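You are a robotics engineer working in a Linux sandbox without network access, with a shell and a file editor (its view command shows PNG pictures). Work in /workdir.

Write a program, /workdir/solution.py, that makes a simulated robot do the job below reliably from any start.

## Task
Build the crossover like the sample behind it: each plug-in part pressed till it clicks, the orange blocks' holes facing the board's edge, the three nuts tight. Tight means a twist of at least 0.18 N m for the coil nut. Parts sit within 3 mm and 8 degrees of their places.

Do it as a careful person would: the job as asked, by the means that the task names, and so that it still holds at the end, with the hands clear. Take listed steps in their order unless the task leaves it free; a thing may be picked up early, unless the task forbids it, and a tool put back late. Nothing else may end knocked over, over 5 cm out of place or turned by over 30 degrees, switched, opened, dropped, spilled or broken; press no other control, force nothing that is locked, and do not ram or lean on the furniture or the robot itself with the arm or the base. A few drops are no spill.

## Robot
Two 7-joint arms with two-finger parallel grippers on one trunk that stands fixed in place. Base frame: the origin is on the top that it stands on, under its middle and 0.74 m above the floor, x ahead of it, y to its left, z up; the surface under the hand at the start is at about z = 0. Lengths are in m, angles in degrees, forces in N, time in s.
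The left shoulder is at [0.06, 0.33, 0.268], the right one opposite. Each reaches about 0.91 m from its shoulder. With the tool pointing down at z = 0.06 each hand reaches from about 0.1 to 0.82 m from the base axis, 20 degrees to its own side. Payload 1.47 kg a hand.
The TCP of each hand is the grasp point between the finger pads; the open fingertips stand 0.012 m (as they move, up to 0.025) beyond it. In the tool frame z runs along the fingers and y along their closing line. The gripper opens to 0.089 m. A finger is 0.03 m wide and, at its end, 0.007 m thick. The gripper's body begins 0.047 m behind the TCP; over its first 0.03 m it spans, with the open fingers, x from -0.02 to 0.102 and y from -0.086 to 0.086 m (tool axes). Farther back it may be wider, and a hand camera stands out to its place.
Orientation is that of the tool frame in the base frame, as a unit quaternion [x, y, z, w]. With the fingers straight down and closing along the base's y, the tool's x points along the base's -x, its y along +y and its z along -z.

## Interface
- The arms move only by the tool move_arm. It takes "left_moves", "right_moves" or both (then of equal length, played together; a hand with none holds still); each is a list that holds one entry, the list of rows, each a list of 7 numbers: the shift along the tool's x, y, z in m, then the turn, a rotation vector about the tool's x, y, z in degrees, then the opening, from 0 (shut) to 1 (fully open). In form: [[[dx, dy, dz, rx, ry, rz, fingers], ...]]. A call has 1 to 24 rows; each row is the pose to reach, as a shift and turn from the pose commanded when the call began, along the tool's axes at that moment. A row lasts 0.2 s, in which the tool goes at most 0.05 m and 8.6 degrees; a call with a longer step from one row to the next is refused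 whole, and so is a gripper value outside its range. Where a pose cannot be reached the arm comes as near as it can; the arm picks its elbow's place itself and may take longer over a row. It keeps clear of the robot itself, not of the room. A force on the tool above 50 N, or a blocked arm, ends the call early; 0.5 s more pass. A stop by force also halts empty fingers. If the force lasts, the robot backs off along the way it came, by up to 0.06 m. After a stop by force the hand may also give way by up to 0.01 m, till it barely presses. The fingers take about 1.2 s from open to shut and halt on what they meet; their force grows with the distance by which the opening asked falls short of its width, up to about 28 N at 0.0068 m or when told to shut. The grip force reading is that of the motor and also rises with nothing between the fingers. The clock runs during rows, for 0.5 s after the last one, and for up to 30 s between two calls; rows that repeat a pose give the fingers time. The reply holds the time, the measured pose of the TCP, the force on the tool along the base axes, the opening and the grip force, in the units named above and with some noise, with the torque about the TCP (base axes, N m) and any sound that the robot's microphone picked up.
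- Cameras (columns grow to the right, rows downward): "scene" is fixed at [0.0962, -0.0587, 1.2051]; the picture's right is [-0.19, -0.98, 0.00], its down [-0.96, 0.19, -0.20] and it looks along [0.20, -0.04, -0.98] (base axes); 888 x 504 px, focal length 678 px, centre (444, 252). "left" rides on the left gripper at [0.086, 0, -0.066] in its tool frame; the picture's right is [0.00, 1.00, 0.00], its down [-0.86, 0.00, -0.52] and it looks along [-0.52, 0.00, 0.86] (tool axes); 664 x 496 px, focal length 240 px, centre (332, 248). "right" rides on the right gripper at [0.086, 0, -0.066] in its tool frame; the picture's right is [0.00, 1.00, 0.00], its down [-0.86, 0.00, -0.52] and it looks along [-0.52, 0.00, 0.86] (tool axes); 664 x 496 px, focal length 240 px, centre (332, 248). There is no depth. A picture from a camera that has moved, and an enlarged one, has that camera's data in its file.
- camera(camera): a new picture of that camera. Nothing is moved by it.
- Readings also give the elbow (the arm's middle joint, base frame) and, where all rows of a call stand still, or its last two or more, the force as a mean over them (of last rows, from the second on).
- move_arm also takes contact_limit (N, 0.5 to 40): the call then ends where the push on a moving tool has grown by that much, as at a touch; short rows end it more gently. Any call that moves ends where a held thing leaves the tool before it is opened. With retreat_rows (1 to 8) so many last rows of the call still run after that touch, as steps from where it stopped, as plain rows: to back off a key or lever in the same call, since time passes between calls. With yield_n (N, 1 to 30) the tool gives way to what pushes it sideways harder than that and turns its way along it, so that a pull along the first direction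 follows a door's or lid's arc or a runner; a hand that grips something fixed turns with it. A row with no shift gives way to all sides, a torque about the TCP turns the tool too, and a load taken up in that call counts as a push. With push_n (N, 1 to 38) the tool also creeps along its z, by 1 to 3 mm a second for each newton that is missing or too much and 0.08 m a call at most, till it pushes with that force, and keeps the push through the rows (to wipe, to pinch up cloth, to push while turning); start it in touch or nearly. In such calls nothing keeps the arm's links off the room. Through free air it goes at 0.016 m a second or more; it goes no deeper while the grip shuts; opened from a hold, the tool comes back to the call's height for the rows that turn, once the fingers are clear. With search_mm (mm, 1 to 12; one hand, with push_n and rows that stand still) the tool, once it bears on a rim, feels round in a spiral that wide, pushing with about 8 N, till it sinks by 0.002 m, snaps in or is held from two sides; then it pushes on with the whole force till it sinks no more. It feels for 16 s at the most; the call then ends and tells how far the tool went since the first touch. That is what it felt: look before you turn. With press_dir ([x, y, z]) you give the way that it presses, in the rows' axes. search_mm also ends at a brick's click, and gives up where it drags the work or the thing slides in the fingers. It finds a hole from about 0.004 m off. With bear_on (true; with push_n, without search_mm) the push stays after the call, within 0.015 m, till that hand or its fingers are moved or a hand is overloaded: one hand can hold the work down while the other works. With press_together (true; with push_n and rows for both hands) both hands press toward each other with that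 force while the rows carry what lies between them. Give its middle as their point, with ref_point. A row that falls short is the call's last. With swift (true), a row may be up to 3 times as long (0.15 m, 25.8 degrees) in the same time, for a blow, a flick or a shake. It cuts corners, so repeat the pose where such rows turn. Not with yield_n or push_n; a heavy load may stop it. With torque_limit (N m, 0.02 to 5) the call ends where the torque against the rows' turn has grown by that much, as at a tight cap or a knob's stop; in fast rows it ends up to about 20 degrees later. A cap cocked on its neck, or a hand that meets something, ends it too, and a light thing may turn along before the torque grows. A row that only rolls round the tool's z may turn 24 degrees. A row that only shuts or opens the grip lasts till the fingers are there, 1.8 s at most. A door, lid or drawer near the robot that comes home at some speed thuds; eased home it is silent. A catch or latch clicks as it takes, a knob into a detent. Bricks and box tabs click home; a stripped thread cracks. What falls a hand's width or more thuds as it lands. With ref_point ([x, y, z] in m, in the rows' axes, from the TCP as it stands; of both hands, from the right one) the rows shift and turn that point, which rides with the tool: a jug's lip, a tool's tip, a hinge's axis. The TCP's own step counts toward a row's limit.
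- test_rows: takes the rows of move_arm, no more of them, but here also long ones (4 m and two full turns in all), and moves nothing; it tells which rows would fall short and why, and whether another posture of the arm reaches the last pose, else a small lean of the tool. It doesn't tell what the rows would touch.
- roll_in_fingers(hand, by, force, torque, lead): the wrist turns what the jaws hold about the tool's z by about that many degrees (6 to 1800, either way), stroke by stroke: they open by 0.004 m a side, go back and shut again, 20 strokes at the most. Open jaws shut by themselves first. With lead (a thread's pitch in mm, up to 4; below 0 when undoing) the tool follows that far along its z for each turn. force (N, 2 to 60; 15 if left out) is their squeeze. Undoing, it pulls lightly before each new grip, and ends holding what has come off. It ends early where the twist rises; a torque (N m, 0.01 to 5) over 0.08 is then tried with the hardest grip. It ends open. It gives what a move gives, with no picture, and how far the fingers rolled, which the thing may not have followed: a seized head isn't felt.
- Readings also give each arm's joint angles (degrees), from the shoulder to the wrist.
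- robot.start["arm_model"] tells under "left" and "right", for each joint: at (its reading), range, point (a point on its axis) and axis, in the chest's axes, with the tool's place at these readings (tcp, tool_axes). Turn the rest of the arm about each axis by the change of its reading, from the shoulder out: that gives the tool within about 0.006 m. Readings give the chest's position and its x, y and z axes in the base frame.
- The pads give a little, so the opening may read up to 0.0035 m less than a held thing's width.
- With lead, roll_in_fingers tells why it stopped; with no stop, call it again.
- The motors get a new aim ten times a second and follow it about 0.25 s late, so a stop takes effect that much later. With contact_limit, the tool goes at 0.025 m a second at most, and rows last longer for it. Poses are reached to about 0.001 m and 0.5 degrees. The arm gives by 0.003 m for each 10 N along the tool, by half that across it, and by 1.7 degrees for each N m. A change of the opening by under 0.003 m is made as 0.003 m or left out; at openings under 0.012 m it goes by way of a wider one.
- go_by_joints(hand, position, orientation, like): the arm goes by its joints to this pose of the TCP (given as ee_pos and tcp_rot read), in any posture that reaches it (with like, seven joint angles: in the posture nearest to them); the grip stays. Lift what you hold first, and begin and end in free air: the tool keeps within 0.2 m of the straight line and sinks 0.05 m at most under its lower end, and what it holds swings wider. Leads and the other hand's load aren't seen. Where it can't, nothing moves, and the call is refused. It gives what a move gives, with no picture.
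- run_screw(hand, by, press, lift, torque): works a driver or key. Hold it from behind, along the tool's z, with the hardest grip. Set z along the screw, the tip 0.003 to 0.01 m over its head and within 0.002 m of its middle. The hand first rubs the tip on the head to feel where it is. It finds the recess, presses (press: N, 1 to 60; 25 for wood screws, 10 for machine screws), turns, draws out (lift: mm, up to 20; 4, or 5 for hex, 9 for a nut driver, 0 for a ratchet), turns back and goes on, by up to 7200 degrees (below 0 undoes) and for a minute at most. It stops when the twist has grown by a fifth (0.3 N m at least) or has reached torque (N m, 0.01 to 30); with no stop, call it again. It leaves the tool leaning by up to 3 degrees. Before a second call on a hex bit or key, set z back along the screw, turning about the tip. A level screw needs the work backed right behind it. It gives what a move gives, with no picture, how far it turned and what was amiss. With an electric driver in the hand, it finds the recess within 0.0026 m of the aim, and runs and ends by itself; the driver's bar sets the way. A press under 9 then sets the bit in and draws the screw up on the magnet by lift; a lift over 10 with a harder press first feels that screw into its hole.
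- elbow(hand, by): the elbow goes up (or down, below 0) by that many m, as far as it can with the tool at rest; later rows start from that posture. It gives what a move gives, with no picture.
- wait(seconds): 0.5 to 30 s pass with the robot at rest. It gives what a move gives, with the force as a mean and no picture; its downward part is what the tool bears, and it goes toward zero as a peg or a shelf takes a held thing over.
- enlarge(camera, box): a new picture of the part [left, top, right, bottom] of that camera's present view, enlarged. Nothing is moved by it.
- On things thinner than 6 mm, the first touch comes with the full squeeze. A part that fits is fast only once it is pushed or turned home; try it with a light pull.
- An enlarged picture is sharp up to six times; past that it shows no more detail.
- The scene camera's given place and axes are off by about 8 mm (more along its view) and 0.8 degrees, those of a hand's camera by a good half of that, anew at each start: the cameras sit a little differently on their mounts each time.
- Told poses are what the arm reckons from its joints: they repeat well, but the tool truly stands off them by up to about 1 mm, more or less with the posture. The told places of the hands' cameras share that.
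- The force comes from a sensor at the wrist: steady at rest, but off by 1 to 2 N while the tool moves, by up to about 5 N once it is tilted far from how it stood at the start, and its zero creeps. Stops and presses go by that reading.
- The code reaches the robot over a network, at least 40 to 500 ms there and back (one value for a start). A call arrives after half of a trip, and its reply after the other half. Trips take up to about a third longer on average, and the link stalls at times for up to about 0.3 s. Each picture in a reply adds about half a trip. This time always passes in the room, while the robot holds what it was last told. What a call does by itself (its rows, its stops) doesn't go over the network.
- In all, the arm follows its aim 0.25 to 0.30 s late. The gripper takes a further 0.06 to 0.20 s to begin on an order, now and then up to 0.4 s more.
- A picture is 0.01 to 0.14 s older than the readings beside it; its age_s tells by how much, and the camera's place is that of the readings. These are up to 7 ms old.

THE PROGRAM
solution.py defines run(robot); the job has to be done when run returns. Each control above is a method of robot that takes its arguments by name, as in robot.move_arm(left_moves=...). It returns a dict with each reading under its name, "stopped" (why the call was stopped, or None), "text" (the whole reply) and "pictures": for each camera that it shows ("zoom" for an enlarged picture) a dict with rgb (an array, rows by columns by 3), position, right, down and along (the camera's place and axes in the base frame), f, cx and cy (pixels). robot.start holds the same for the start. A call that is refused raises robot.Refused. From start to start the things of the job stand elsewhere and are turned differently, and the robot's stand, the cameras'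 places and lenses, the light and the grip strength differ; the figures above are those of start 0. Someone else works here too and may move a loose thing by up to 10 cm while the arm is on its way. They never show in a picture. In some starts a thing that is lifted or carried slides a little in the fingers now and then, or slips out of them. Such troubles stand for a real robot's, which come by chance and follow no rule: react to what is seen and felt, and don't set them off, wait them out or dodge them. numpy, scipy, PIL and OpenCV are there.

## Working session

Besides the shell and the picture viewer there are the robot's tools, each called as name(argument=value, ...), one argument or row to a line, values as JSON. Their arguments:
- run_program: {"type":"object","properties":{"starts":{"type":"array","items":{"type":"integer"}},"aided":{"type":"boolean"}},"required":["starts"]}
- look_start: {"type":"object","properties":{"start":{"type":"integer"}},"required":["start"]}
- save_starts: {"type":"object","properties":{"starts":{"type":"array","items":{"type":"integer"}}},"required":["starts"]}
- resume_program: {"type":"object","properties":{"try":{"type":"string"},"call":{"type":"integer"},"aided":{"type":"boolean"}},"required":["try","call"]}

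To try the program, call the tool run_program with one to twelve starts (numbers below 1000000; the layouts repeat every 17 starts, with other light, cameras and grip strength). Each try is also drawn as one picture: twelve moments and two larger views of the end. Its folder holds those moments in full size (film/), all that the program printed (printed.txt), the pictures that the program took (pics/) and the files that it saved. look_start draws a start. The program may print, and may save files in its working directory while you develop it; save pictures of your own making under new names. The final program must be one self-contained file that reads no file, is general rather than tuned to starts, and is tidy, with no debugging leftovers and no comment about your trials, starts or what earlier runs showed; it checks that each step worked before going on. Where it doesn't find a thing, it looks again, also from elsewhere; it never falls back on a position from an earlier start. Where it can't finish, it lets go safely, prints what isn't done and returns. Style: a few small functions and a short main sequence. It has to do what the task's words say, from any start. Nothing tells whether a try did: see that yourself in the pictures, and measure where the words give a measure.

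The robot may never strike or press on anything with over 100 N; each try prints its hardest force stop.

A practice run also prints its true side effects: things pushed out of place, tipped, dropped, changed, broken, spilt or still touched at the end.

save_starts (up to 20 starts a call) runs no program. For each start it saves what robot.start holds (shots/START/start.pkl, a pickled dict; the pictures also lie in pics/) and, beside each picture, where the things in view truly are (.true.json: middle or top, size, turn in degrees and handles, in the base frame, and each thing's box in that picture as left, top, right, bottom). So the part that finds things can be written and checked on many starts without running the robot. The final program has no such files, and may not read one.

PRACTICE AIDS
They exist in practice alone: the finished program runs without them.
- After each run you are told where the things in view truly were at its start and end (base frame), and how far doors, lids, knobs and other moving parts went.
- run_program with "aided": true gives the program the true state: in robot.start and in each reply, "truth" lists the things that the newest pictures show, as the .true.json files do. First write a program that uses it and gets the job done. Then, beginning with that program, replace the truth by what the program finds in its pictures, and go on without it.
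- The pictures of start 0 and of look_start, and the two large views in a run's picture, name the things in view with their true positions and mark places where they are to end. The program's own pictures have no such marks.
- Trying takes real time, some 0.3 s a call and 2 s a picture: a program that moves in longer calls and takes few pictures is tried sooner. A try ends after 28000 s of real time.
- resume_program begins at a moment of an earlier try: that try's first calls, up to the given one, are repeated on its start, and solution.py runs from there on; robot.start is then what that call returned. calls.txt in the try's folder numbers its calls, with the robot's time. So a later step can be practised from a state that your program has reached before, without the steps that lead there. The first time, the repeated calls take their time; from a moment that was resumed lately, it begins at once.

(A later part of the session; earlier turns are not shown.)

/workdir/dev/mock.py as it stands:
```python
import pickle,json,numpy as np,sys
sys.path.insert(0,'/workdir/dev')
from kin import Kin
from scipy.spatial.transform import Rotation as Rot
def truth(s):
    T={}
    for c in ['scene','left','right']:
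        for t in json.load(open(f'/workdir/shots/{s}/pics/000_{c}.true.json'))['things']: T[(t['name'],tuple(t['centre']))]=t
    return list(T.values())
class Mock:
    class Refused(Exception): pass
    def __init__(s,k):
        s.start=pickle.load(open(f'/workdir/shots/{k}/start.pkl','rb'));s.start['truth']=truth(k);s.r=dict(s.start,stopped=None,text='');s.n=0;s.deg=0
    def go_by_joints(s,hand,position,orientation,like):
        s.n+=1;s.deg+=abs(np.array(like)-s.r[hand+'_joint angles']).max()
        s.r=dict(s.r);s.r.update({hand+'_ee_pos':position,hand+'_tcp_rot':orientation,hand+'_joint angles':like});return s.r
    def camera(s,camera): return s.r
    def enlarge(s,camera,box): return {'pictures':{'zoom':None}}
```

```bash
cd /workdir; cat src/c_arm.py; cat dev/exp_free.py
```

```text
# ---------------------------------------------------------------- the arms

LINKS = [(0, 0, 0), (0, 0, 293), (52.5, 0, 0), (-77.5, 0, 342.5), (0, 0, 0), (-76, 0, 97), (0, 0, 150)]
LINK_BALLS = {
    1: [(0, 65, 0, 58), (0, 60, 70, 54), (0, 20, 135, 56), (0, 0, 195, 54)],
    2: [(0, 0, -50, 54), (35, 35, 0, 60)],
    3: [(0, -60, 0, 60), (-40, -65, 50, 56), (-77, -45, 95, 58), (-77, 0, 140, 52)],
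    4: [(0, 0, -150, 50), (0, -45, -85, 36), (0, -62, -40, 40), (0, -45, 0, 48)],
    5: [(0, 0, 0, 48), (-40, 0, 5, 48), (-80, 0, 2, 43), (-76, 0, 40, 44), (-76, 0, 80, 46)],
}
SHOULDER_BALLS, WRIST_BALLS = 4, 8
BODY_BALLS = ([(x, y, -66, 21) for x in (-6, 17) for y in (-34, 0, 34)]
              + [(0, -17, -100, 40), (0, 17, -100, 40), (0, 0, -135, 44), (58, 0, -100, 20), (92, 0, -83, 25)]
              + [(-42, y, z, 18) for y in (-15, 15) for z in (-97, -112)])
FIXED_BALLS = ([(60, y, z, 42 + z / 20) for y in (-330, 330) for z in range(40, 300, 47)]
               + [(0, 0, 30, 50), (0, 0, 90, 45)])
BASES = [prism(shift(60, y), 140, 140, 320, 70) for y in (-330, 330)]
MAST = [prism(shift(), 110, 110, 100, 55), prism(shift(-15), 180, 64, 120), prism(shift(), 50, 50, 2000, 25)]
FIXTURES = BASES + MAST
FINGER_HALF_WIDTH, FINGER_THICKNESS = 16, 7
FULL_OPENING = 89
EASY_TWIST = 60
PARKED = np.array([0, -14, 0, 74, 0, 120, 0.0])
JOINT_EFFORT = np.array([1, 1, 1, 1, 0.6, 0.6, 0.3])
LEVEL_HAND = np.eye(7) + np.outer([0, -1, 0, 1, 0, 0, 0], np.eye(7)[5])  # the wrist makes up for shoulder and elbow


def fingertips(opening):
    """How far the fingertips stand beyond the TCP."""
    return np.sqrt(55 ** 2 - (opening / 2 - 9) ** 2) - 29.7


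def hand_balls(opening):
    finger = ([(x, 3.5, back, 3.5) for x in np.linspace(-13, 13, 5) for back in (3, 9)]
              + [(x, 6.5, back, 7) for x in (-10, 0, 10) for back in (17, 26, 35)]
              + [(0, 8, 46, 11), (0, 20, 60, 13), (0, 30, 74, 13)])
    return np.array([(x, side * (opening / 2 + out), fingertips(opening) - back, radius)
                     for side in (-1, 1) for x, out, back, radius in finger] + BODY_BALLS)


def twist(joints):
    """How far the upper arm and the forearm are rolled."""
    return 0.5 * abs(joints[..., 2]) + 0.4 * abs(joints[..., 4])


def off_singular(joints):
    """How far the shoulder is from the posture in which small moves of the tool throw the arm about."""
    return np.hypot(joints[..., 1], 90 - abs(joints[..., 2]))


class Arm:
    """One arm: its kinematics, its shape, and moves that are checked against the bench."""

    def __init__(self, cell, name):
        self.cell, self.name = cell, name
        model = cell.robot.start["arm_model"][name]
        self.shoulder = 1000 * (np.array(model["point"][0]) + cell.robot.start["chest position"])
        self.signs = np.where(np.arange(7) % 2, 1, np.sign(model["axis"][0][2]))
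        self.limits = np.transpose(model["range"])
        self.mount, self.white = np.eye(4), None  # the camera's corrections
        self.trim = np.eye(4)  # makes the tool's pose agree with the latest picture
        self.trail = []  # the detour by which it came here

    def read(self, key):
        return np.array(self.cell.reading[f"{self.name}_{key}"])

    @property
    def tool(self):
        return pose_of(1000 * self.read("ee_pos"), Rotation.from_quat(self.read("tcp_rot"))) @ self.trim

    @property
    def joints(self):
        return self.read("joint angles") * self.signs

    @property
    def opening(self):
        return 1000 * float(self.read("grip_width"))

    def frames(self, joints):
        """The seven joint frames and the tool's."""
        frame, frames = shift(*self.shoulder), []
        for j, link in enumerate(LINKS):
            frames.append(frame @ turn("zy"[j % 2], joints[..., j]))
            frame = frames[-1] @ shift(*link)
        return frames + [frame @ turn("z", 180)]

    def postures(self, tool):
        """Joint angles that reach a pose, solved in closed form for many angles of the last joint."""
        q7 = np.repeat(np.arange(-162, 163, 3.0), 2)
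        wrist = tool @ turn("z", 180 - q7) @ shift(*-np.add(LINKS[5], LINKS[6]))
        reach = np.einsum("nij,ni->nj", wrist[:, :3, :3], wrist[:, :3, 3] - self.shoulder)
        upper, fore = np.add(LINKS[1], LINKS[2]), np.array(LINKS[3])
        with np.errstate(invalid="ignore"):
            bend = np.arccos(((reach ** 2).sum(1) - upper @ upper - fore @ fore) / (2 * norm(upper) * norm(fore)))
            q4 = np.degrees(bend) + bearing(upper[0], upper[2]) - bearing(fore[0], fore[2])
            span = turn("y", -q4)[:, :3, :3] @ upper + fore
            q5 = np.degrees(np.arcsin(-reach[:, 1] / span[:, 0]))
        q5[1::2] = 180 - q5[1::2]
        q6 = bearing(span[:, 0] * np.cos(np.radians(q5)), span[:, 2]) - bearing(reach[:, 0], reach[:, 2])
        ball = wrist @ turn("y", -q6) @ turn("z", -q5) @ turn("y", -q4)
        q2 = bearing(np.hypot(ball[:, 0, 2], ball[:, 1, 2]), ball[:, 2, 2])
        joints = np.c_[bearing(ball[:, 1, 2], ball[:, 0, 2]), q2, bearing(ball[:, 2, 1], -ball[:, 2, 0]),
                       q4, q5, q6, q7]
        joints = np.r_[joints, joints * [1, -1, 1, 1, 1, 1, 1] + [180, 0, 180, 0, 0, 0, 0]]
        joints = (joints + 180) % 360 - 180
        return joints[self.allowed(joints)]

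    def slack(self, joints):
        return np.minimum(joints - self.limits[0], self.limits[1] - joints).min(-1)

    def allowed(self, joints):
        """Off the joints' ends, with the elbow bent, and the wrist not high over the shoulder."""
        shoulder, elbow = joints[..., 1], joints[..., 3]
        return ((self.slack(joints) > 10) & (abs(joints[..., 0]) < 140) & (elbow > 38) & (elbow < 166)
                & (shoulder > np.where(elbow > 135, -60, -35)))

    def strain(self, joints):
        """How awkward a posture is: twisted, near a joint's end or far from the present one."""
        return (twist(joints) + 3 * np.maximum(30 - self.slack(joints), 0)
                + 5 * np.maximum(joints[:, 3] - 150, 0) + 80 * (joints[:, 5] < 0)
                + 0.3 * abs(joints - self.joints) @ JOINT_EFFORT)

    def balls(self, joints, opening):
        """The links and the hand with its load as two sets of balls."""
        frames = self.frames(joints)
        mirror = np.array([1, self.signs[0], 1, 1])
        links = [carry_balls(frames[j], balls * mirror) for j, balls in LINK_BALLS.items()]
        hand = hand_balls(opening)
        if (pick := self.cell.holding) and pick.arm is self:
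            hand = np.r_[[[*inv(pick.hold)[:3, 3], norm(pick.kind.size) / 2.3]], hand]
        return np.concatenate(links, -2), carry_balls(frames[7], hand)

    def room(self, joints, opening, other_joints):
        """The narrowest gap between the arm and anything else, for each posture."""
        links, hand = self.balls(joints, opening)
        other_links, other_hand = self.other.balls(other_joints, self.other.opening)
        moving = np.concatenate([links[:, SHOULDER_BALLS:], hand], 1)
        bulk = moving[:, moving[0, :, 3] > 10]
        fingers = hand[:, :-len(BODY_BALLS)]
        off_bases = gap_to_prisms(fingers, BASES) - fingers[..., 3] - 22 * (fingers[..., 2].min(1, keepdims=True) > 45)
        return np.min([self.cell.gap(moving), gap_between(bulk, np.r_[other_links, other_hand]) - 30,
                       gap_between(hand[:, hand[0, :, 3] > 5], links[:, :-WRIST_BALLS]) - 25, off_bases.min(1)], 0)

    @property
    def other(self):
        return next(arm for arm in self.cell.arms if arm is not self)

    def posture_for(self, tool, opening, margin, rise=0, any_wrist=False):
        """(strain, joints) of the easiest free posture `rise` above a pose from which it sinks onto that pose."""
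        if self.cell.gap(carry_balls(tool, hand_balls(opening))) < margin:
            return None
        low, high = self.postures(tool), self.postures(shift(z=rise) @ tool)
        high = high[(high[:, 5] > 8) | any_wrist]
        if not len(low) or not len(high):
            return None
        high = high[np.argsort(self.strain(high))[::2][:24]]
        change = abs(high[:, None] - low).max(-1)
        low = low[change.argmin(1)]
        room = np.minimum(self.room(high, opening, PARKED), self.room(low, opening, PARKED))
        strain = self.strain(high) + 8 * np.maximum(margin + 6 - room, 0) + 6 * np.maximum(45 - off_singular(low), 0)
        strain[(room < margin) | (change.min(1) > 8 + rise / 3)] = np.inf
        return (strain.min(), high[strain.argmin()]) if np.isfinite(strain.min()) else None

    def way_is_free(self, start, goal):
        """Whether the straight way in joint space keeps a margin, which may shrink towards its ends."""
        way = np.linspace(start, goal, int(abs(goal - start) @ JOINT_EFFORT / 6) + 3)
        hand = self.balls(way, self.opening)[1]
        room = np.minimum(self.room(way, self.opening, self.other.joints), (hand[..., 2] - hand[..., 3]).min(1) - 40)
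        gone = np.r_[0, np.cumsum(norm(np.diff(self.frames(way)[7][:, :3, 3], axis=0), axis=1))]
        near_end = [min(room[i], 0) + 0.5 * max(room[i], 0) + 0.1 * abs(gone - gone[i]) for i in (0, -1)]
        return (room >= np.minimum(np.min(near_end, 0), 18) - 0.1).all()

    def route(self, goal, direct):
        """Postures that lead to the goal, found by growing a tree from either end."""
        if direct and self.way_is_free(self.joints, goal):
            return [goal]
        trees, random = ([[self.joints]], [[goal]]), self.cell.random
        for via in reversed(self.trail):
            if self.way_is_free(trees[0][-1][-1], via):
                trees[0].append(trees[0][-1] + [via])
        for count in range(500):
            spread = 4 + count / 4
            via = self.joints + (0.5 + random.uniform(-0.5, 0.5) * min(spread / 15, 1)) * (goal - self.joints)
            if count > 250:  # a narrow place: feel on from where one of the trees has got to
                spread, via = 35, random.choice([way[-1] for way in trees[count % 2]])
            via += spread * random.normal([0, -0.4, 0, -0.3, 0, 0, 0], [0.6, 0.5, 0.3, 0.5, 0.3, 0.3, 0.6]) @ LEVEL_HAND
            if not self.allowed(via) or self.room(via[None], self.opening, self.other.joints) < 20:
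                continue
            ways = [min(tree, key=lambda way: abs(way[-1] - via) @ JOINT_EFFORT) for tree in trees]
            free = [self.way_is_free(way[-1], via) for way in ways]
            if all(free):
                return ways[0][1:] + [via] + ways[1][::-1]
            if any(free):
                trees[free.index(True)].append(ways[free.index(True)] + [via])
        raise Trouble("found no free way for the arm")

    def swing(self, start, goal):
        """A straight move in joint space; in short pieces where the tool strays, leans far or is refused."""
        frames = self.frames(np.linspace(start, goal, 15))
        path, leans = frames[7][:, :3, 3], frames[7][:, 2, 2].max() > -0.55
        strays = norm(path - np.linspace(path[0], path[-1], 15), axis=1).max() > 150
        sags = path[:, 2].min() < min(path[0, 2], path[-1, 2]) - 35
        step, self.trim = abs(goal - start).max(), np.eye(4)
        if step < 28 or not (leans or strays or sags or min(goal[5], start[5]) < 0):
            try:
                reply = self.cell.call("go_by_joints", hand=self.name, position=(path[-1] / 1000).tolist(),
                                       orientation=Rotation.from_matrix(frames[7][-1, :3, :3]).as_quat().tolist(),
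                                       like=(goal * self.signs).tolist())
            except self.cell.robot.Refused:
                if step < 14:
                    raise
            else:
                if reply["stopped"]:
                    raise Trouble("the arm did not get to where it was sent")
                if norm((self.frames(self.joints)[3] - frames[3][-1])[:3, 3]) > 80:
                    raise Astray("the arm took another posture")
                return
        self.swing(start, (start + goal) / 2)
        self.swing((start + goal) / 2, goal)

    def travel(self, goal):
        for attempt in range(4):
            try:
                way = [self.joints, *self.route(goal, direct=not attempt)]
                self.trail = way[1:-1]
                for start, end in pairwise(way):
                    self.swing(start, end)
                return
            except (self.cell.robot.Refused, Astray):
                continue
        raise Trouble("the arm refused every way")

    def park(self):
        if abs(self.joints - PARKED)[:6].max() > 12:
            self.travel(PARKED)

    def go(self, joints):
        self.other.park()
        self.cell.active = self
        self.travel(joints)

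    def slide(self, target, opening, step=30, **options):
        """A short straight move; an opening of 0 holds on with the full grip."""
        move = six_of(inv(self.tool) @ target)
        count = int(max(norm(move[:3]) / step, norm(move[3:]) / 6)) + 1
        return self.rows([move * (k + 1) / count for k in range(count)], opening, **options)

    def rows(self, moves, opening, **options):
        rows = [[*(move[:3] / 1000), *move[3:], min(opening / FULL_OPENING, 1)] for move in moves]
        return self.cell.call("move_arm", **{f"{self.name}_moves": [np.array(rows).tolist()]}, **options)

    def grip(self, opening):
        return self.rows([np.zeros(6)] * 2, opening)


import os as _os
_N=int(_os.getcwd().split('start')[-1]);_KEEP={14:[RESISTOR],10:[CAN],12:[RED_FILM],15:[COILS[2]],0:[BLOCK]}[_N%17]
_oms=make_seats
def make_seats(slot):
    S=[s for s in _oms(slot) if s.kind in _KEEP]
    for s in S: s.dragged=_N<1080
    return S
_oslide=Arm.slide
def _slide(self,target,opening,step=30,**o):
    r=_oslide(self,target,opening,step,**o)
    if o.get('contact_limit')==3: log('   PULL-IN short',(self.tool-target)[:3,3],r['stopped'] and r['stopped'][:40],self.name,self.joints.round(),'open',opening)
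    return r
Arm.slide=_slide
```

```bash
cd /workdir; for s in 1051 1085; do echo == $s; grep -n -i "force\b.*stop\|stopped" runs/058_start$s/log.txt | cut -c1-300 | head -30; done
```

```text
== 1051
18:[124 190s 164r]    . move_arm right 5 [ 421.1 -361.4   32.1] F [1.1, 0.9, -0.7] w48.1 j7 -0 ['stopped in row 3 (right hand): touch']
26:[150 221s 194r]    . move_arm right 8 [ 225.  -162.5   53.2] F [0.5, 0.9, -1.2] w48.1 j7 20 ['stopped in row 5 (right hand): touch']
27:[151 228s 201r]    . move_arm right SEARCH [ 224.3 -161.8   49.7] F [0.8, 0.0, -0.3] w48.1 j7 21 ['the right tool went since the first touch: [-0.0008, 0.0007, -0.0036]', 'stopped in row 3 (right hand): it sank and bears again, or is held from two sides; the commanded pose is now the measured one
28:[152 230s 202r]    . move_arm right 8 [ 224.6 -162.1   49.6] F [0.9, 0.7, -0.6] w48.1 j7 20 ['stopped in row 3 (right hand): touch']
30:[153 232s 204r]    . move_arm right 22 [ 224.4 -162.5   48.1] F [1.5, 0.6, -5.7] w48.1 j7 20 ['heard: snap', 'stopped in row 8 (right hand): touch']
46:[188 283s 242r]    . move_arm right  [  95.4 -225.9   33.1] F [-1.1, 1.0, 1.6] w0.0 j7 90 ['stopped in row 7 (right hand): the force on the tool passed its limit at 50 N (the readings are from after the stop); the commanded pose is now the measured one']
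80:[303 473s 390r]    . move_arm right 8 [ 258.5 -161.7   42.8] F [0.3, -0.6, 0.1] w48.1 j7 10 ['stopped in row 7 (right hand): touch']
82:[304 475s 392r]    . move_arm right 22 [ 258.  -161.8   41.5] F [0.6, 0.1, -2.5] w48.1 j7 10 ['heard: snap', 'stopped in row 8 (right hand): touch']
== 1085
17:[114 180s 157r]    . move_arm right 5 [ 398.2 -281.3   28.6] F [0.1, -0.1, -0.5] w48.0 j7 40 ['stopped in row 3 (right hand): touch']
26:[142 217s 187r]    . move_arm left 8 [ 220.3 -163.2   44.4] F [-0.1, -0.4, 0.7] w48.0 j7 72 ['stopped in row 6 (left hand): touch']
28:[143 219s 190r]    . move_arm left 22 [ 220.3 -163.    44.2] F [0.1, 0.3, 1.2] w48.0 j7 72 ['stopped in row 11 (left hand): touch']
37:[176 269s 228r]    . move_arm right  [  93.2 -218.5   32.4] F [0.7, 1.1, -0.9] w1.7 j7 90 ['stopped in row 7 (right hand): the force on the tool passed its limit at 50 N (the readings are from after the stop); the commanded pose is now the measured one']
63:[269 416s 346r]    . move_arm left 8 [ 259.  -162.6   43.3] F [0.0, 0.0, 0.6] w48.0 j7 69 ['stopped in row 7 (left hand): touch']
65:[270 419s 348r]    . move_arm left 22 [ 258.8 -162.6   43.3] F [-0.4, 0.2, 1.3] w48.0 j7 69 ['stopped in row 11 (left hand): touch']
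```

```bash
cd /workdir; sed -n 32,62p runs/058_start1051/log.txt | cut -c1-420; echo; sed -n 30,48p runs/058_start1085/log.txt | cut -c1-420; grep -h "PULL-IN" runs/058_*/log.txt | cut -c1-260
```

```text
[155 234s 205r] == fill power resistor [112.  10.] try 3
[160 238s 213r]   likely [10.4  8.6]
[167 246s 219r]   likely [9.2 8.1 7.1 6.8]
[167 246s 219r] inspected [  77.9 -260.6    6. ] x7.4 top[ 0.1 -1.   0. ] flips 1 [('power res', array([-0.9,  1.6, -0. ]), 7.0, 90)]
[167 246s 219r] plan none 0.1s
[171 257s 224r]    . move_arm right 3 [  75.2 -240.7   29.3] F [-2.1, -0.4, 0.1] w64.0 j7 -16 ["right hand out of reach, approached as far as the arm can: row 13 (row 13: the arm would meet the robot's body; short by 0.005 m and 0.0 degrees)"]
[171 257s 224r]    PULL-IN short [-1.9 13.5 -0.4] None right [ 55. -21.  43. 174.  12.  58. -16.] open 64.0
[175 262s 226r]   PULLED True [  77.9 -260.6    6. ]
[175 262s 226r] TROUBLE found no way to bring the power resistor to its place
[178 265s 230r] == fill power resistor [112.  10.] try 4
[183 269s 235r]   likely [10.4  8.2]
[183 269s 235r] inspected [  76.6 -260.4    6. ] x7.5 top[ 0.1 -1.   0. ] flips 1 [('power res', array([ 0.4,  1.4, -0. ]), 7.0, 90)]
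[183 269s 235r] plan none 0.1s
[187 281s 241r]    . move_arm right  [  92.2 -241.1   32.9] F [-1.3, -0.6, 10.5] w0.0 j7 89 ['pushn']
[188 283s 242r]    . move_arm right  [  95.4 -225.9   33.1] F [-1.1, 1.0, 1.6] w0.0 j7 90 ['stopped in row 7 (right hand): the force on the tool passed its limit at 50 N (the readings are from after the stop); the commanded pose is now the measured one']
[189 284s 243r]   DRAGGED True [  76.6 -260.4    6. ]
[189 284s 243r] TROUBLE found no way to bring the power resistor to its place
[192 288s 246r] == fill power resistor [112.  10.] try 5
[202 306s 261r]   likely [10.5  8.7]
[202 306s 261r] inspected [  79.5 -250.1    6. ] x9.1 top[ 0.2 -1.   0. ] flips 1 [('power res', array([-0.5,  1.1, -0. ]), 9.0, 90)]
[202 306s 261r] plan none 0.1s
[206 318s 267r]    . move_arm right 3 [  77.6 -239.6   29.8] F [-1.9, -0.6, 0.2] w63.7 j7 -17 ["right hand out of reach, approached as far as the arm can: row 15 (row 15: the arm would meet the robot's body; short by 0.004 m and 0.0 degrees)"]
[206 318s 267r]    PULL-IN short [-0.9  4.2  0.1] None right [ 55. -21.  43. 174.  11.  57. -17.] open 64.00000000000003
[210 324s 271r]   PULLED True [  79.5 -250.1    6. ]
[210 324s 271r] TROUBLE found no way to bring the power resistor to its place
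[215 329s 276r] == fill power resistor [112.  10.] try 6
[223 339s 287r]   likely [10.7  8.6]
[223 339s 287r] inspected [  79.1 -250.2    6. ] x9.1 top[ 0.2 -1.   0. ] flips 1 [('power res', array([-0.1,  1.2, -0. ]), 9.0, 90)]
[223 339s 287r] plan none 0.1s
[227 350s 294r]    . move_arm right  [  80.7 -237.5   33.1] F [-1.9, -0.9, 8.8] w0.0 j7 90 ['pushn']
[229 356s 298r]   DRAGGED True [  79.1 -250.2    6. ]

[146 226s 195r]   FITTED power resistor True
[146 226s 195r] == fill power resistor [112.  10.] try 3
[153 236s 205r]   likely [10.8  8.8]
[164 248s 216r]   likely [9.2 7.9 7.3 6.5]
[164 248s 216r] inspected [  76.6 -259.7    6. ] x7.3 top[ 0.1 -1.   0. ] flips 1 [('power res', array([ 0.4,  0.7, -0. ]), 7.0, 90)]
[164 248s 216r] plan none 0.1s
[175 267s 227r]    . move_arm right  [  92.7 -240.1   32.5] F [-0.1, -0.2, 10.9] w0.0 j7 90 ['pushn']
[176 269s 228r]    . move_arm right  [  93.2 -218.5   32.4] F [0.7, 1.1, -0.9] w1.7 j7 90 ['stopped in row 7 (right hand): the force on the tool passed its limit at 50 N (the readings are from after the stop); the commanded pose is now the measured one']
[177 270s 229r]   DRAGGED True [  76.6 -259.7    6. ]
[177 270s 229r] TROUBLE found no way to bring the power resistor to its place
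[180 274s 232r] == fill power resistor [112.  10.] try 4
[188 285s 241r]   likely [10.9  8.9]
[188 285s 241r] inspected [  75.  -240.5    6. ] x6.9 top[ 0.1 -1.   0. ] flips 1 [('power res', array([ 0. ,  0.5, -0. ]), 7.0, 90)]
[188 285s 242r] plan none 0.3s
[192 299s 248r]    PULL-IN short [0.  0.1 0.1] None right [ 73. -16.  20. 173.   2.  57.  -8.] open 63.99999999999999
[196 306s 252r]   PULLED True [  75.  -240.5    6. ]
[196 306s 252r] TROUBLE found no way to bring the power resistor to its place
[203 312s 258r] == fill power resistor [112.  10.] try 5
[208 320s 266r]   likely [10.9  8.9]
[204 373s 323r]    PULL-IN short [-3.3  3.2 -0.5] None right [-53.  23. 147. 177. -34.  61.  -4.] open 34.67805781699442
[316 610s 533r]    PULL-IN short [-3.   4.2 -0.5] None right [-13. 114.  86. 168. -76. 143.  39.] open 34.72184222395478
[165 266s 224r]    PULL-IN short [ 0.5 -0.2  0.3] None right [ 13.  23.  -7. 127.  48.  22.  93.] open 58.924420181866935
[105 165s 162r]    PULL-IN short [ 3.4  6.5 -0.5] None left [-85.  28.  -4. 120. -86.  15. -66.] open 43.0
[177 291s 232r]    PULL-IN short [-1.2 12.  -0.2] None right [ 53. -21.  43. 174.  12.  58. -17.] open 64.0
[216 356s 287r]    PULL-IN short [ 0.3  0.6 -0.7] None right [ 87. -16.   2. 174.  -5.  56.  -3.] open 64.0
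[171 257s 224r]    PULL-IN short [-1.9 13.5 -0.4] None right [ 55. -21.  43. 174.  12.  58. -16.] open 64.0
[206 318s 267r]    PULL-IN short [-0.9  4.2  0.1] None right [ 55. -21.  43. 174.  11.  57. -17.] open 64.00000000000003
[187 298s 240r]    PULL-IN short [-1.1 11.3 -0.1] None right [ 54. -21.  43. 174.  12.  58. -17.] open 64.00000000000001
[228 369s 297r]    PULL-IN short [-0.7 -0.2  0.2] None right [101. -15. -24. 172. -10.  57.   4.] open 64.00000000000003
[192 299s 248r]    PULL-IN short [0.  0.1 0.1] None right [ 73. -16.  20. 173.   2.  57.  -8.] open 63.99999999999999
[196 322s 244r]    PULL-IN short [ 0.8 -0.5 -0.2] None right [  10.   26.   -9.  127.  -27.   12. -127.] open 61.38132553068616
[185 306s 261r]    PULL-IN short [-0.  -0.  -0.3] None right [ 84. -16.   4. 174.  -6.  57.  -6.] open 64.00000000000001
```

```bash
cd /workdir; sed -n '/^\[14[0-9] /,/^\[35[0-9] /p' runs/058_start1020/log.txt | cut -c1-330 | head -70
```

```text
[140 251s 220r]    . move_arm right 8 [182.   -1.3  44.3] F [-0.4, -0.5, 1.1] w16.0 j7 -22 ['stopped in row 3 (right hand): touch']
[140 251s 220r]   entered [0.1 0.4 1.1]
[141 254s 222r]    . move_arm right 22 [181.6  -1.6  43.2] F [-1.3, -0.1, -0.9] w16.0 j7 -22 ['heard: snap', 'stopped in row 9 (right hand): touch']
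[143 257s 223r]   FITTED terminal block True
[143 257s 223r] == fill terminal block [-70. -70.] try 0
[148 264s 235r]   likely [11.3  9.3  9.3  7.8]
[148 264s 235r] inspected [ 106.5 -242.6   11. ] x-87.9 top[0. 0. 1.] flips 0 [('terminal ', array([ 0.5, -0.4,  0. ]), -88.0, 0)]
[148 264s 237r] plan none 0.9s
[148 264s 237r] TROUBLE found no way to bring the terminal block to its place
[148 264s 237r] == fill terminal block [-18. -70.] try 0
[155 279s 248r]   likely [12. 10.  8.  6.]
[155 279s 248r] inspected [ 278.  -322.9   11. ] x-101.6 top[0. 0. 1.] flips 0 [('terminal ', array([-0. , -0.1,  0. ]), -101.0, 0)]
[155 279s 248r] plan 0.3s left FIT tilt 0 w 16/32 to [ 182.1 -103.8] q [-71.  53.  -0.  59.   0.  68.  30.] [-73.   6.  -1. 131.   0.  43.  15.]
[163 293s 256r]   held [ 0.7  0.2 22.8] d [0.7 0.2 0. ] yaw -0.0 score 0.76 w 16.0 [('terminal ', array([ 1.2,  0.4, -0.2]), -101.0, 0)]
[167 299s 261r]   seat [ 182.9 -104.1   20.5] x-89.5 top[0. 0. 1.] score 0.78
[169 301s 263r]   held [ 0.7  0.3 22.9] d [0.  0.  0.1] yaw 0.0 score 0.65 w 16.0 [('terminal ', array([0.6, 0.4, 0.2]), -89.0, 0)]
[172 305s 267r]   seat [ 182.8 -104.2   20.4] x-89.5 top[0. 0. 1.] score 0.74
[174 309s 270r]    . move_arm left 8 [ 182.5 -103.9   46.1] F [0.4, 0.6, 0.6] w16.0 j7 -14 ['stopped in row 7 (left hand): touch']
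[174 309s 270r]   entered [-0.1 -0.4  1.9]
[175 312s 272r]    . move_arm left 22 [ 182.5 -103.9   44.9] F [0.0, 0.6, -0.6] w16.0 j7 -14 ['heard: snap', 'stopped in row 10 (left hand): touch']
[177 315s 274r]   FITTED terminal block True
[177 315s 274r] == fill terminal block [-70. -70.] try 3
[184 327s 284r]   likely [11.4  9.4  9.4  7.8]
[189 337s 297r]   likely [11.6  9.6  7.6  5.6]
[189 337s 297r] inspected [ 106.2 -242.4   11. ] x-88.2 top[0. 0. 1.] flips 0 [('terminal ', array([ 0.8, -0.6,  0. ]), -88.0, 0)]
[189 337s 298r] plan none 0.8s
[204 373s 323r]    . move_arm right 3 [  98.  -233.5   30.8] F [-0.1, 0.2, 0.0] w34.7 j7 -4 ["right hand out of reach, approached as far as the arm can: row 15 (row 15: the arm would meet the robot's body; short by 0.004 m and 0.0 degrees)"]
[204 373s 323r]    PULL-IN short [-3.3  3.2 -0.5] None right [-53.  23. 147. 177. -34.  61.  -4.] open 34.67805781699442
[208 379s 327r]   PULLED True [ 106.2 -242.4   11. ]
[208 379s 327r] TROUBLE found no way to bring the terminal block to its place
[218 397s 340r] == fill terminal block [-70. -70.] try 4
[225 409s 351r]   likely [11.5  9.5  9.5  7.8]
[225 409s 351r] inspected [ 106.3 -242.3   11. ] x-87.9 top[0. 0. 1.] flips 0 [('terminal ', array([ 0.7, -0.7,  0. ]), -88.0, 0)]
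[225 409s 352r] plan none 1.0s
[227 423s 372r] TROUBLE found no free way for the arm
[227 423s 372r] == fill terminal block [-70. -70.] try 5
[232 436s 383r]   likely [11.5  9.5  9.5  7.9]
[237 447s 394r]   likely [11.6  9.6  7.6  5.6]
[237 447s 394r] inspected [ 106.3 -242.6   11. ] x-88.2 top[0. 0. 1.] flips 0 [('terminal ', array([ 0.7, -0.4,  0. ]), -88.0, 0)]
[237 447s 395r] plan none 0.9s
[238 452s 403r] TROUBLE found no free way for the arm
[238 452s 403r] == fill terminal block [-70. -70.] try 6
[243 465s 414r]   likely [11.5  9.5  9.5  7.8]
[248 476s 424r]   likely [11.6  9.6  7.6  5.6]
[256 487s 434r]   likely [13.8  9.8  9.4  7.8]
[256 487s 434r] inspected [ 106.5 -242.4   11. ] x-88.3 top[0. 0. 1.] flips 0 [('terminal ', array([ 0.5, -0.6,  0. ]), -88.0, 0)]
[256 487s 435r] plan none 1.0s
[261 505s 455r] TROUBLE found no free way for the arm
[261 505s 455r] == fill terminal block [-70. -70.] try 7
[266 518s 466r]   likely [11.3  9.3  9.3  7.8]
[271 529s 476r]   likely [11.5  9.5  7.6  5.7]
[280 542s 486r]   likely [13.7  9.7  9.4  7.7]
[296 567s 505r]   likely [11.7  9.7  7.7  5.8]
[296 567s 505r] inspected [ 107.3 -242.5   11. ] x-88.5 top[0. 0. 1.] flips 0 [('terminal ', array([-0.3, -0.5,  0. ]), -88.0, 0)]
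[296 567s 506r] plan none 1.0s
[316 610s 533r]    . move_arm right 3 [  99.4 -232.5   30.8] F [-0.1, 0.0, 0.1] w34.7 j7 39 ["right hand out of reach, approached as far as the arm can: row 16 (row 16: the arm would meet the robot's body; short by 0.005 m and 0.0 degrees)"]
[316 610s 533r]    PULL-IN short [-3.   4.2 -0.5] None right [-13. 114.  86. 168. -76. 143.  39.] open 34.72184222395478
[320 616s 536r]   PULLED True [ 107.3 -242.5   11. ]
[320 616s 536r] TROUBLE found no way to bring the terminal block to its place
[338 641s 551r] == fill terminal block [-70. -70.] try 8
[345 654s 561r]   likely [11.3  9.3  9.3  7.8]
[345 654s 561r] inspected [ 106.3 -242.6   11. ] x-87.9 top[0. 0. 1.] flips 0 [('terminal ', array([ 0.7, -0.4,  0. ]), -88.0, 0)]
[345 654s 562r] plan none 1.0s
[347 668s 579r] TROUBLE found no free way for the arm
[347 668s 579r] == fill terminal block [-70. -70.] try 9
[352 681s 589r]   likely [11.2  9.2  9.2  7.8]
```

```bash
cd /workdir; cat dev/hooks.py; ls runs/058_start1051 | head -30; grep -n "^18[4-9]\|^ *18[4-9]" runs/058_start1051/calls.txt | cut -c1-700
```

```text
# ================= dev hooks
import time as _time, pickle as _pickle, traceback as _tb, sys as _sys
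np.set_printoptions(precision=1, suppress=True, linewidth=200)
_LOG = open('log.txt', 'a'); _T0 = _time.time(); _S = dict(n=0, clock=0, truth=[], cell=None, hand='left', pics=[])
def log(*a): print(f"[{_S['n']} {_S['clock']:.0f}s {_time.time()-_T0:.0f}r]", *a, file=_LOG, flush=True)
def _call(self, control, **k):
    _S['cell'] = self
    try: r = _oldcall(self, control, **k)
    except Trouble:
        _S['n'] += 1; log('SLIP', control, [(a.tool[:3, 3].round(), a.opening) for a in self.arms if a is self.active], self.reading['stopped']); raise
    except Exception as e:
        log('REFUSED', control, str(e)[:150], {a: np.round(b, 2).tolist() for a, b in k.items() if a in ('like', 'position')}); raise
    _S['n'] += 1; _S['clock'] = r.get('clock', _S['clock'])
    if r.get('truth'): _S['truth'] = r['truth']
    extra = [l[:170] for l in r['text'].split('\n') if l and not l.startswith(('left_', 'right_', 'chest', 'clock', 'stops so far')) and 'joints allow' not in l] if control not in ('camera', 'enlarge') else []
    h = k.get('hand') or ('left' if 'left_moves' in k else 'right' if 'right_moves' in k else None)
    if control == 'go_by_joints':
        dev = np.array(r[h + '_joint angles']) - k['like']
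        if abs(dev).max() > 25: extra.append(f'DEVIATES {np.round(k["like"])} {dev.round()}')
    if 'push_n' in k and not extra: extra=['pushn']
    if extra and h: log('   .', control, h, k.get('contact_limit', k.get('by', 'SEARCH' if 'search_mm' in k else '')), np.array(r[h + '_ee_pos']) * 1e3, 'F', r[h + '_contact_force'], 'w%.1f' % (1e3 * r[h + '_grip_width']), 'j7 %.0f' % r[h + '_joint angles'][6], [e.replace('the force on the tool changed by as much as was asked; the commanded pose now lies on the row\'s line, as far along as the tool got', 'touch') for e in extra])
    return r
_oldcall = Cell.call; Cell.call = _call
_oldinit = Trouble.__init__
def _tinit(self, *a): _oldinit(self, *a); log('TROUBLE', *a)
Trouble.__init__ = _tinit
def _true(p):
    T = [t for t in _S['truth'] if norm(np.array(t['centre']) * 1e3 - p) < 25 and 'board' not in t['name']]
    return [(t['name'][:9], np.array(t['centre']) * 1e3 - p, t['yaw'], t['tilt']) for t in T]
def _desc(pose): return f"{pose[:3,3]} x{bearing(pose[1,0],pose[0,0]):.1f} top{np.round(pose[:3,2],1)}"
def _wrap(name, after=None, before=None):
    f = globals()[name]
    def g(*a, **k):
        if before: before(*a, **k)
        t = _time.process_time(); r = f(*a, **k); _S['dt'] = _time.process_time() - t
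        if after: after(r, *a, **k)
        return r
    globals()[name] = g
_wrap('calibrate', lambda r, arm, s: log('calibrate', arm.name, len(s), six_of(arm.mount), None if r is None else _desc(r)))
def _dump(c, name):
    _pickle.dump(dict(floor=c.floor, seen=c.seen, sample=c.sample, board=c.board, walls=c.walls, parts=[(p.kind.name, p.pose, p.distance, p.tries) for p in c.parts], seats=[(s.filled, s.done, s.tries) for s in c.seats],
        slot=[s for s, _ in c.sample_sightings], arms=[(a.mount, a.white) for a in c.arms], reading={k: v for k, v in c.reading.items() if k != 'pictures'}, active=c.active.name, model=c.robot.start['arm_model'],
        lens={k: dict(v, rgb=v['rgb'][:, :, :0]) for k, v in c.robot.start['pictures'].items()}), open(name, 'wb'))
_wrap('survey', lambda r, c: log('survey', len(c.parts), ' '.join(sorted(f"{p.kind.name[:3]}({p.pose[0, 3]:.0f},{p.pose[1, 3]:.0f})" for p in c.parts)), [s[0] for s, _ in c.sample_sightings], 'walls', c.walls))
_wrap('advance', None, lambda c, s: (_dump(c, f"s{_S['n']:04d}.pkl"), log('== fill', s.kind.name, s.pose[:2, 3], 'try', s.tries)))
_wrap('inspect', lambda r, c, p: log('inspected', _desc(p.pose), 'flips', p.kind.flips_needed(p.pose), _true(p.pose[:3, 3])))
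_wrap('likely_poses', lambda r, *a: log('  likely', np.round(sorted([e for e, p in r])[::-1][:4], 1)))
_ont = next_transfer
def _nt(c, p, seat):
    t0 = _time.process_time(); r = _ont(c, p, seat)
    if r is None: log('plan none %.1fs' % (_time.process_time() - t0)); return r
    t = p.pose @ r.pick.hold
    log('plan %.1fs' % (_time.process_time() - t0), r.pick.arm.name, 'FIT' if r.seat else 'FLIP' if r.pick.flip else 'SHIFT', 'tilt %.0f' % np.degrees(np.arccos(min(1, -t[2, 2]))), 'w %.0f/%.0f' % (r.pick.width, r.pick.opening), 'to', r.target[:2, 3], 'q', r.pick.joints.round(), r.joints.round()); return r
next_transfer = _nt
def _mh(r, c, pick, held, way): log('  held', r[:3,3], 'd', r[:3,3] - held[:3,3], 'yaw %.1f' % six_of(inv(held) @ r)[5], 'score %.2f' % _S['score'], 'w %.1f' % pick.arm.opening, _true((pick.arm.tool @ r)[:3, 3]))
_wrap('measure_held', _mh)
_wrap('fit_edges', lambda r, *a: _S.update(score=r[1]))
_wrap('locate_seat', lambda r, *a: log('  seat', r is not None and _desc(r), 'score %.2f' % _S['score']))
_wrap('enter', lambda r, c, t, h: log('  entered', (t.pick.arm.tool @ r[0])[:3, 3] - r[1][:3, 3]))
_wrap('drag_clear', lambda r, c, p: log('  DRAGGED', r, p.pose[:3, 3]))
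_wrap('pull_clear', lambda r, c, p: log('  PULLED', r, p.pose[:3, 3]))
_wrap('find_fallen', lambda r, c, k: log('  FALLEN', k.name, r if r is None else np.round(np.hstack(cv2.minAreaRect(np.float32(r))), 1), [(np.array(t['centre']) * 1e3, t['yaw'], t['tilt']) for t in _S['truth'] if r is not None and norm(np.array(t['centre'][:2]) * 1e3 - r.mean(0)) < 20]))
_wrap('rescue', lambda r, c, k, o: log('  RESCUED', c.doubts))
_wrap('tighten', lambda r, *a: log('  tightened', r))
_wrap('fit', lambda r, c, p, t: log('  FITTED', t.seat.kind.name, t.seat.done))
def _draw(view, pts, name, crop=None):
    a = np.ascontiguousarray(np.uint8(255 * (view.raw[..., ::-1] / 255) ** .7))
    for p in view.pixels(pts):
        if abs(p).max() < 5000: cv2.circle(a, tuple(np.int32(p * 16)), 12, (0, 0, 255), -1, cv2.LINE_AA, 4)
    cv2.imwrite(f"o{_S['n']:04d}_{name}.jpg", a)
def _fp(r, view, kind, pose, reaches=None, *a):
    if reaches: 
        _draw(view, carry(r[0], part_outline(kind)((inv(r[0]) @ view.pose)[:3, 3])[:, 0]), 'held' if a else 'hover')
        _pickle.dump((view.raw, view.focal, view.centre, view.told, view.arm.mount, view.arm.white, view.arm.tool, view.arm.opening, kind.name, pose, r), open(f"d{_S['n']:04d}.pkl", 'wb'))
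_wrap('fit_part', _fp)
_ofb = Cell.fit_board
def _fb(self, view, reaches):
    r = _ofb(self, view, reaches); p = self.board if r is None else r
    _draw(view, carry(p, board_outline((inv(p) @ view.pose)[:3, 3])[:, 0]), 'board'); return r
Cell.fit_board = _fb
_run = run
def run(robot):
    try: _run(robot)
    except BaseException:
        log(_tb.format_exc()); print(_tb.format_exc()[-300:])
    c = _S['cell']; log('END', [(s.kind.name, s.filled, s.tries) for s in c.seats if not s.done])
calls.txt
d0087.pkl
d0114.pkl
d0135.pkl
d0145.pkl
d0245.pkl
d0268.pkl
d0288.pkl
d0292.pkl
d0298.pkl
film
film.png
log.txt
o0087_hover.jpg
o0114_hover.jpg
o0135_hover.jpg
o0143_board.jpg
o0145_held.jpg
o0148_board.jpg
o0245_hover.jpg
o0268_hover.jpg
o0288_hover.jpg
o0292_held.jpg
o0296_board.jpg
o0298_held.jpg
o0301_board.jpg
pics
printed.txt
s0065.pkl
s0070.pkl
184:184 272.5 s move_arm
185:185 274.9 s go_by_joints
186:186 279.0 s move_arm
187:187 280.7 s move_arm
188:188 282.6 s move_arm
189:189 283.8 s move_arm
```

```bash
cd /workdir; cat dev/t49.py; python dev/t49.py 2>&1 | tail -60 | cut -c1-220
```

```text
import glob,re,numpy as np
V=lambda s:np.array(s.split(),float)
for f in sorted(glob.glob('/workdir/runs/0[345][0-9]_start*/log.txt')):
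    if int(f.split('/')[-2][:3])<33: continue
    L=open(f).read().split('\n');kind=None
    for i,l in enumerate(L):
        if '== fill' in l: kind=re.search(r'fill ([a-z ]+?) \[',l)[1]
        m=re.search(r'(DRAGGED|PULLED) (True|False)? ?\[(.*?)\]',l)
        if not m or m[2]=='False': continue
        p=V(m[3]);k=None;nxt=None
        for j in range(i+1,len(L)):
            if '== fill' in L[j]: k=re.search(r'fill ([a-z ]+?) \[',L[j])[1]
            mm=re.search(r'inspected \[(.*?)\]',L[j])
            if mm and k==kind and np.linalg.norm(V(mm[1])[:2]-p[:2])<90: nxt=V(mm[1]);break
        r=lambda p:min(np.hypot(p[0]-60,p[1]-y) for y in(-330,330))
        print(f.split('/')[-2].replace('_start','/'),m[1][:4],kind[:7],p.round().astype(int)[:2],'r%.0f'%r(p),'-> r%.0f d%.0f'%(r(nxt),np.linalg.norm(nxt[:2]-p[:2])) if nxt is not None else '?',end=' | ')
033/51 DRAG termina [ 107 -243] r99 -> r156 d63 | 033/66 DRAG small c [ 77 240] r91 -> r153 d64 | 033/68 DRAG termina [ 108 -242] r100 -> r153 d64 | 033/80 DRAG red fil [  61 -248] r82 -> r140 d59 | 033/82 DRAG power r [
```

```bash
cd /workdir; cat dev/state.py; ls runs/058_start1085/*.pkl; ls runs/058_start1085/film; cat runs/058_start1085/printed.txt | head -20; sed -n 165,180p runs/058_start1085/calls.txt
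```

```text
import sys,time,pickle,glob;sys.path.insert(0,'/workdir/dev')
from mock import *
exec(open('/workdir/dev/main.py').read());np.set_printoptions(precision=1,suppress=True,linewidth=200)
def load(f):
    d=pickle.load(open(f,'rb'));m=Mock(int(f.split('start')[1].split('/')[0])%17);m.start['arm_model']=d['model'];c=Cell(m);m.r=c.reading=dict(d['reading'],stopped=None,text='')
    c.floor,c.seen,c.sample,c.board,c.walls=[d[k] for k in('floor','seen','sample','board','walls')];K={k.name:k for k in KINDS}
    c.parts=[Part(K[n],*r) for n,*r in d['parts']];c.seats=make_seats(max(d['slot'],key=d['slot'].count))
    for s,(s.filled,s.done,s.tries) in zip(c.seats,d['seats']): pass
    for a,(a.mount,a.white) in zip(c.arms,d['arms']): pass
    c.active=c.arms[d['active']=='right'];c.update_map();return m,c
def mapimg(c,balls=None,S=2):
    a=np.zeros((*c.seen.shape,3),np.uint8);a[c.seen]=(60,60,120);a[c.floor]=(170,170,170);a[c.clearance==0]//=2;a[c.clearance==0,2]=255
    a[gap_to_prisms(c.grid,c.prisms)==0]=(0,150,0)
    a=cv2.resize(a,None,fx=S,fy=S,interpolation=cv2.INTER_NEAREST)
    for b in [] if balls is None else balls: cv2.circle(a,tuple(np.int32((Plan.cells(b[:2])/COARSE+.5)*S)),int(b[3]/6*S),(255,0,0),1)
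    return cv2.flip(cv2.transpose(a),-1)
if __name__=='__main__':
    ims=[]
    for f in sys.argv[1:]:
        m,c=load(f);ims.append(mapimg(c))
    cv2.imwrite('view/a.png',np.vstack(ims))
runs/058_start1085/d0081.pkl
runs/058_start1085/d0105.pkl
runs/058_start1085/d0127.pkl
runs/058_start1085/d0131.pkl
runs/058_start1085/d0137.pkl
runs/058_start1085/d0212.pkl
runs/058_start1085/d0233.pkl
runs/058_start1085/d0254.pkl
runs/058_start1085/d0258.pkl
runs/058_start1085/d0264.pkl
runs/058_start1085/s0065.pkl
runs/058_start1085/s0070.pkl
runs/058_start1085/s0090.pkl
runs/058_start1085/s0116.pkl
runs/058_start1085/s0146.pkl
runs/058_start1085/s0180.pkl
runs/058_start1085/s0203.pkl
runs/058_start1085/s0221.pkl
runs/058_start1085/s0243.pkl
00_0s.png
01_23s.png
02_43s.png
03_73s.png
04_104s.png
05_129s.png
06_154s.png
07_195s.png
08_246s.png
09_304s.png
10_364s.png
11_429s.png
Setback: found no way to bring the power resistor to its place
Setback: found no way to bring the power resistor to its place
Setback: found no way to bring the power resistor to its place
165 251.5 s move_arm
166 252.7 s go_by_joints
167 253.7 s go_by_joints
168 254.7 s go_by_joints
169 255.6 s go_by_joints
170 256.5 s go_by_joints
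171 257.5 s go_by_joints
172 259.4 s go_by_joints
173 261.0 s go_by_joints
174 265.2 s move_arm
175 267.0 s move_arm
176 269.0 s move_arm
177 270.3 s move_arm
178 273.3 s go_by_joints
179 274.4 s wait
180 274.5 s camera
```

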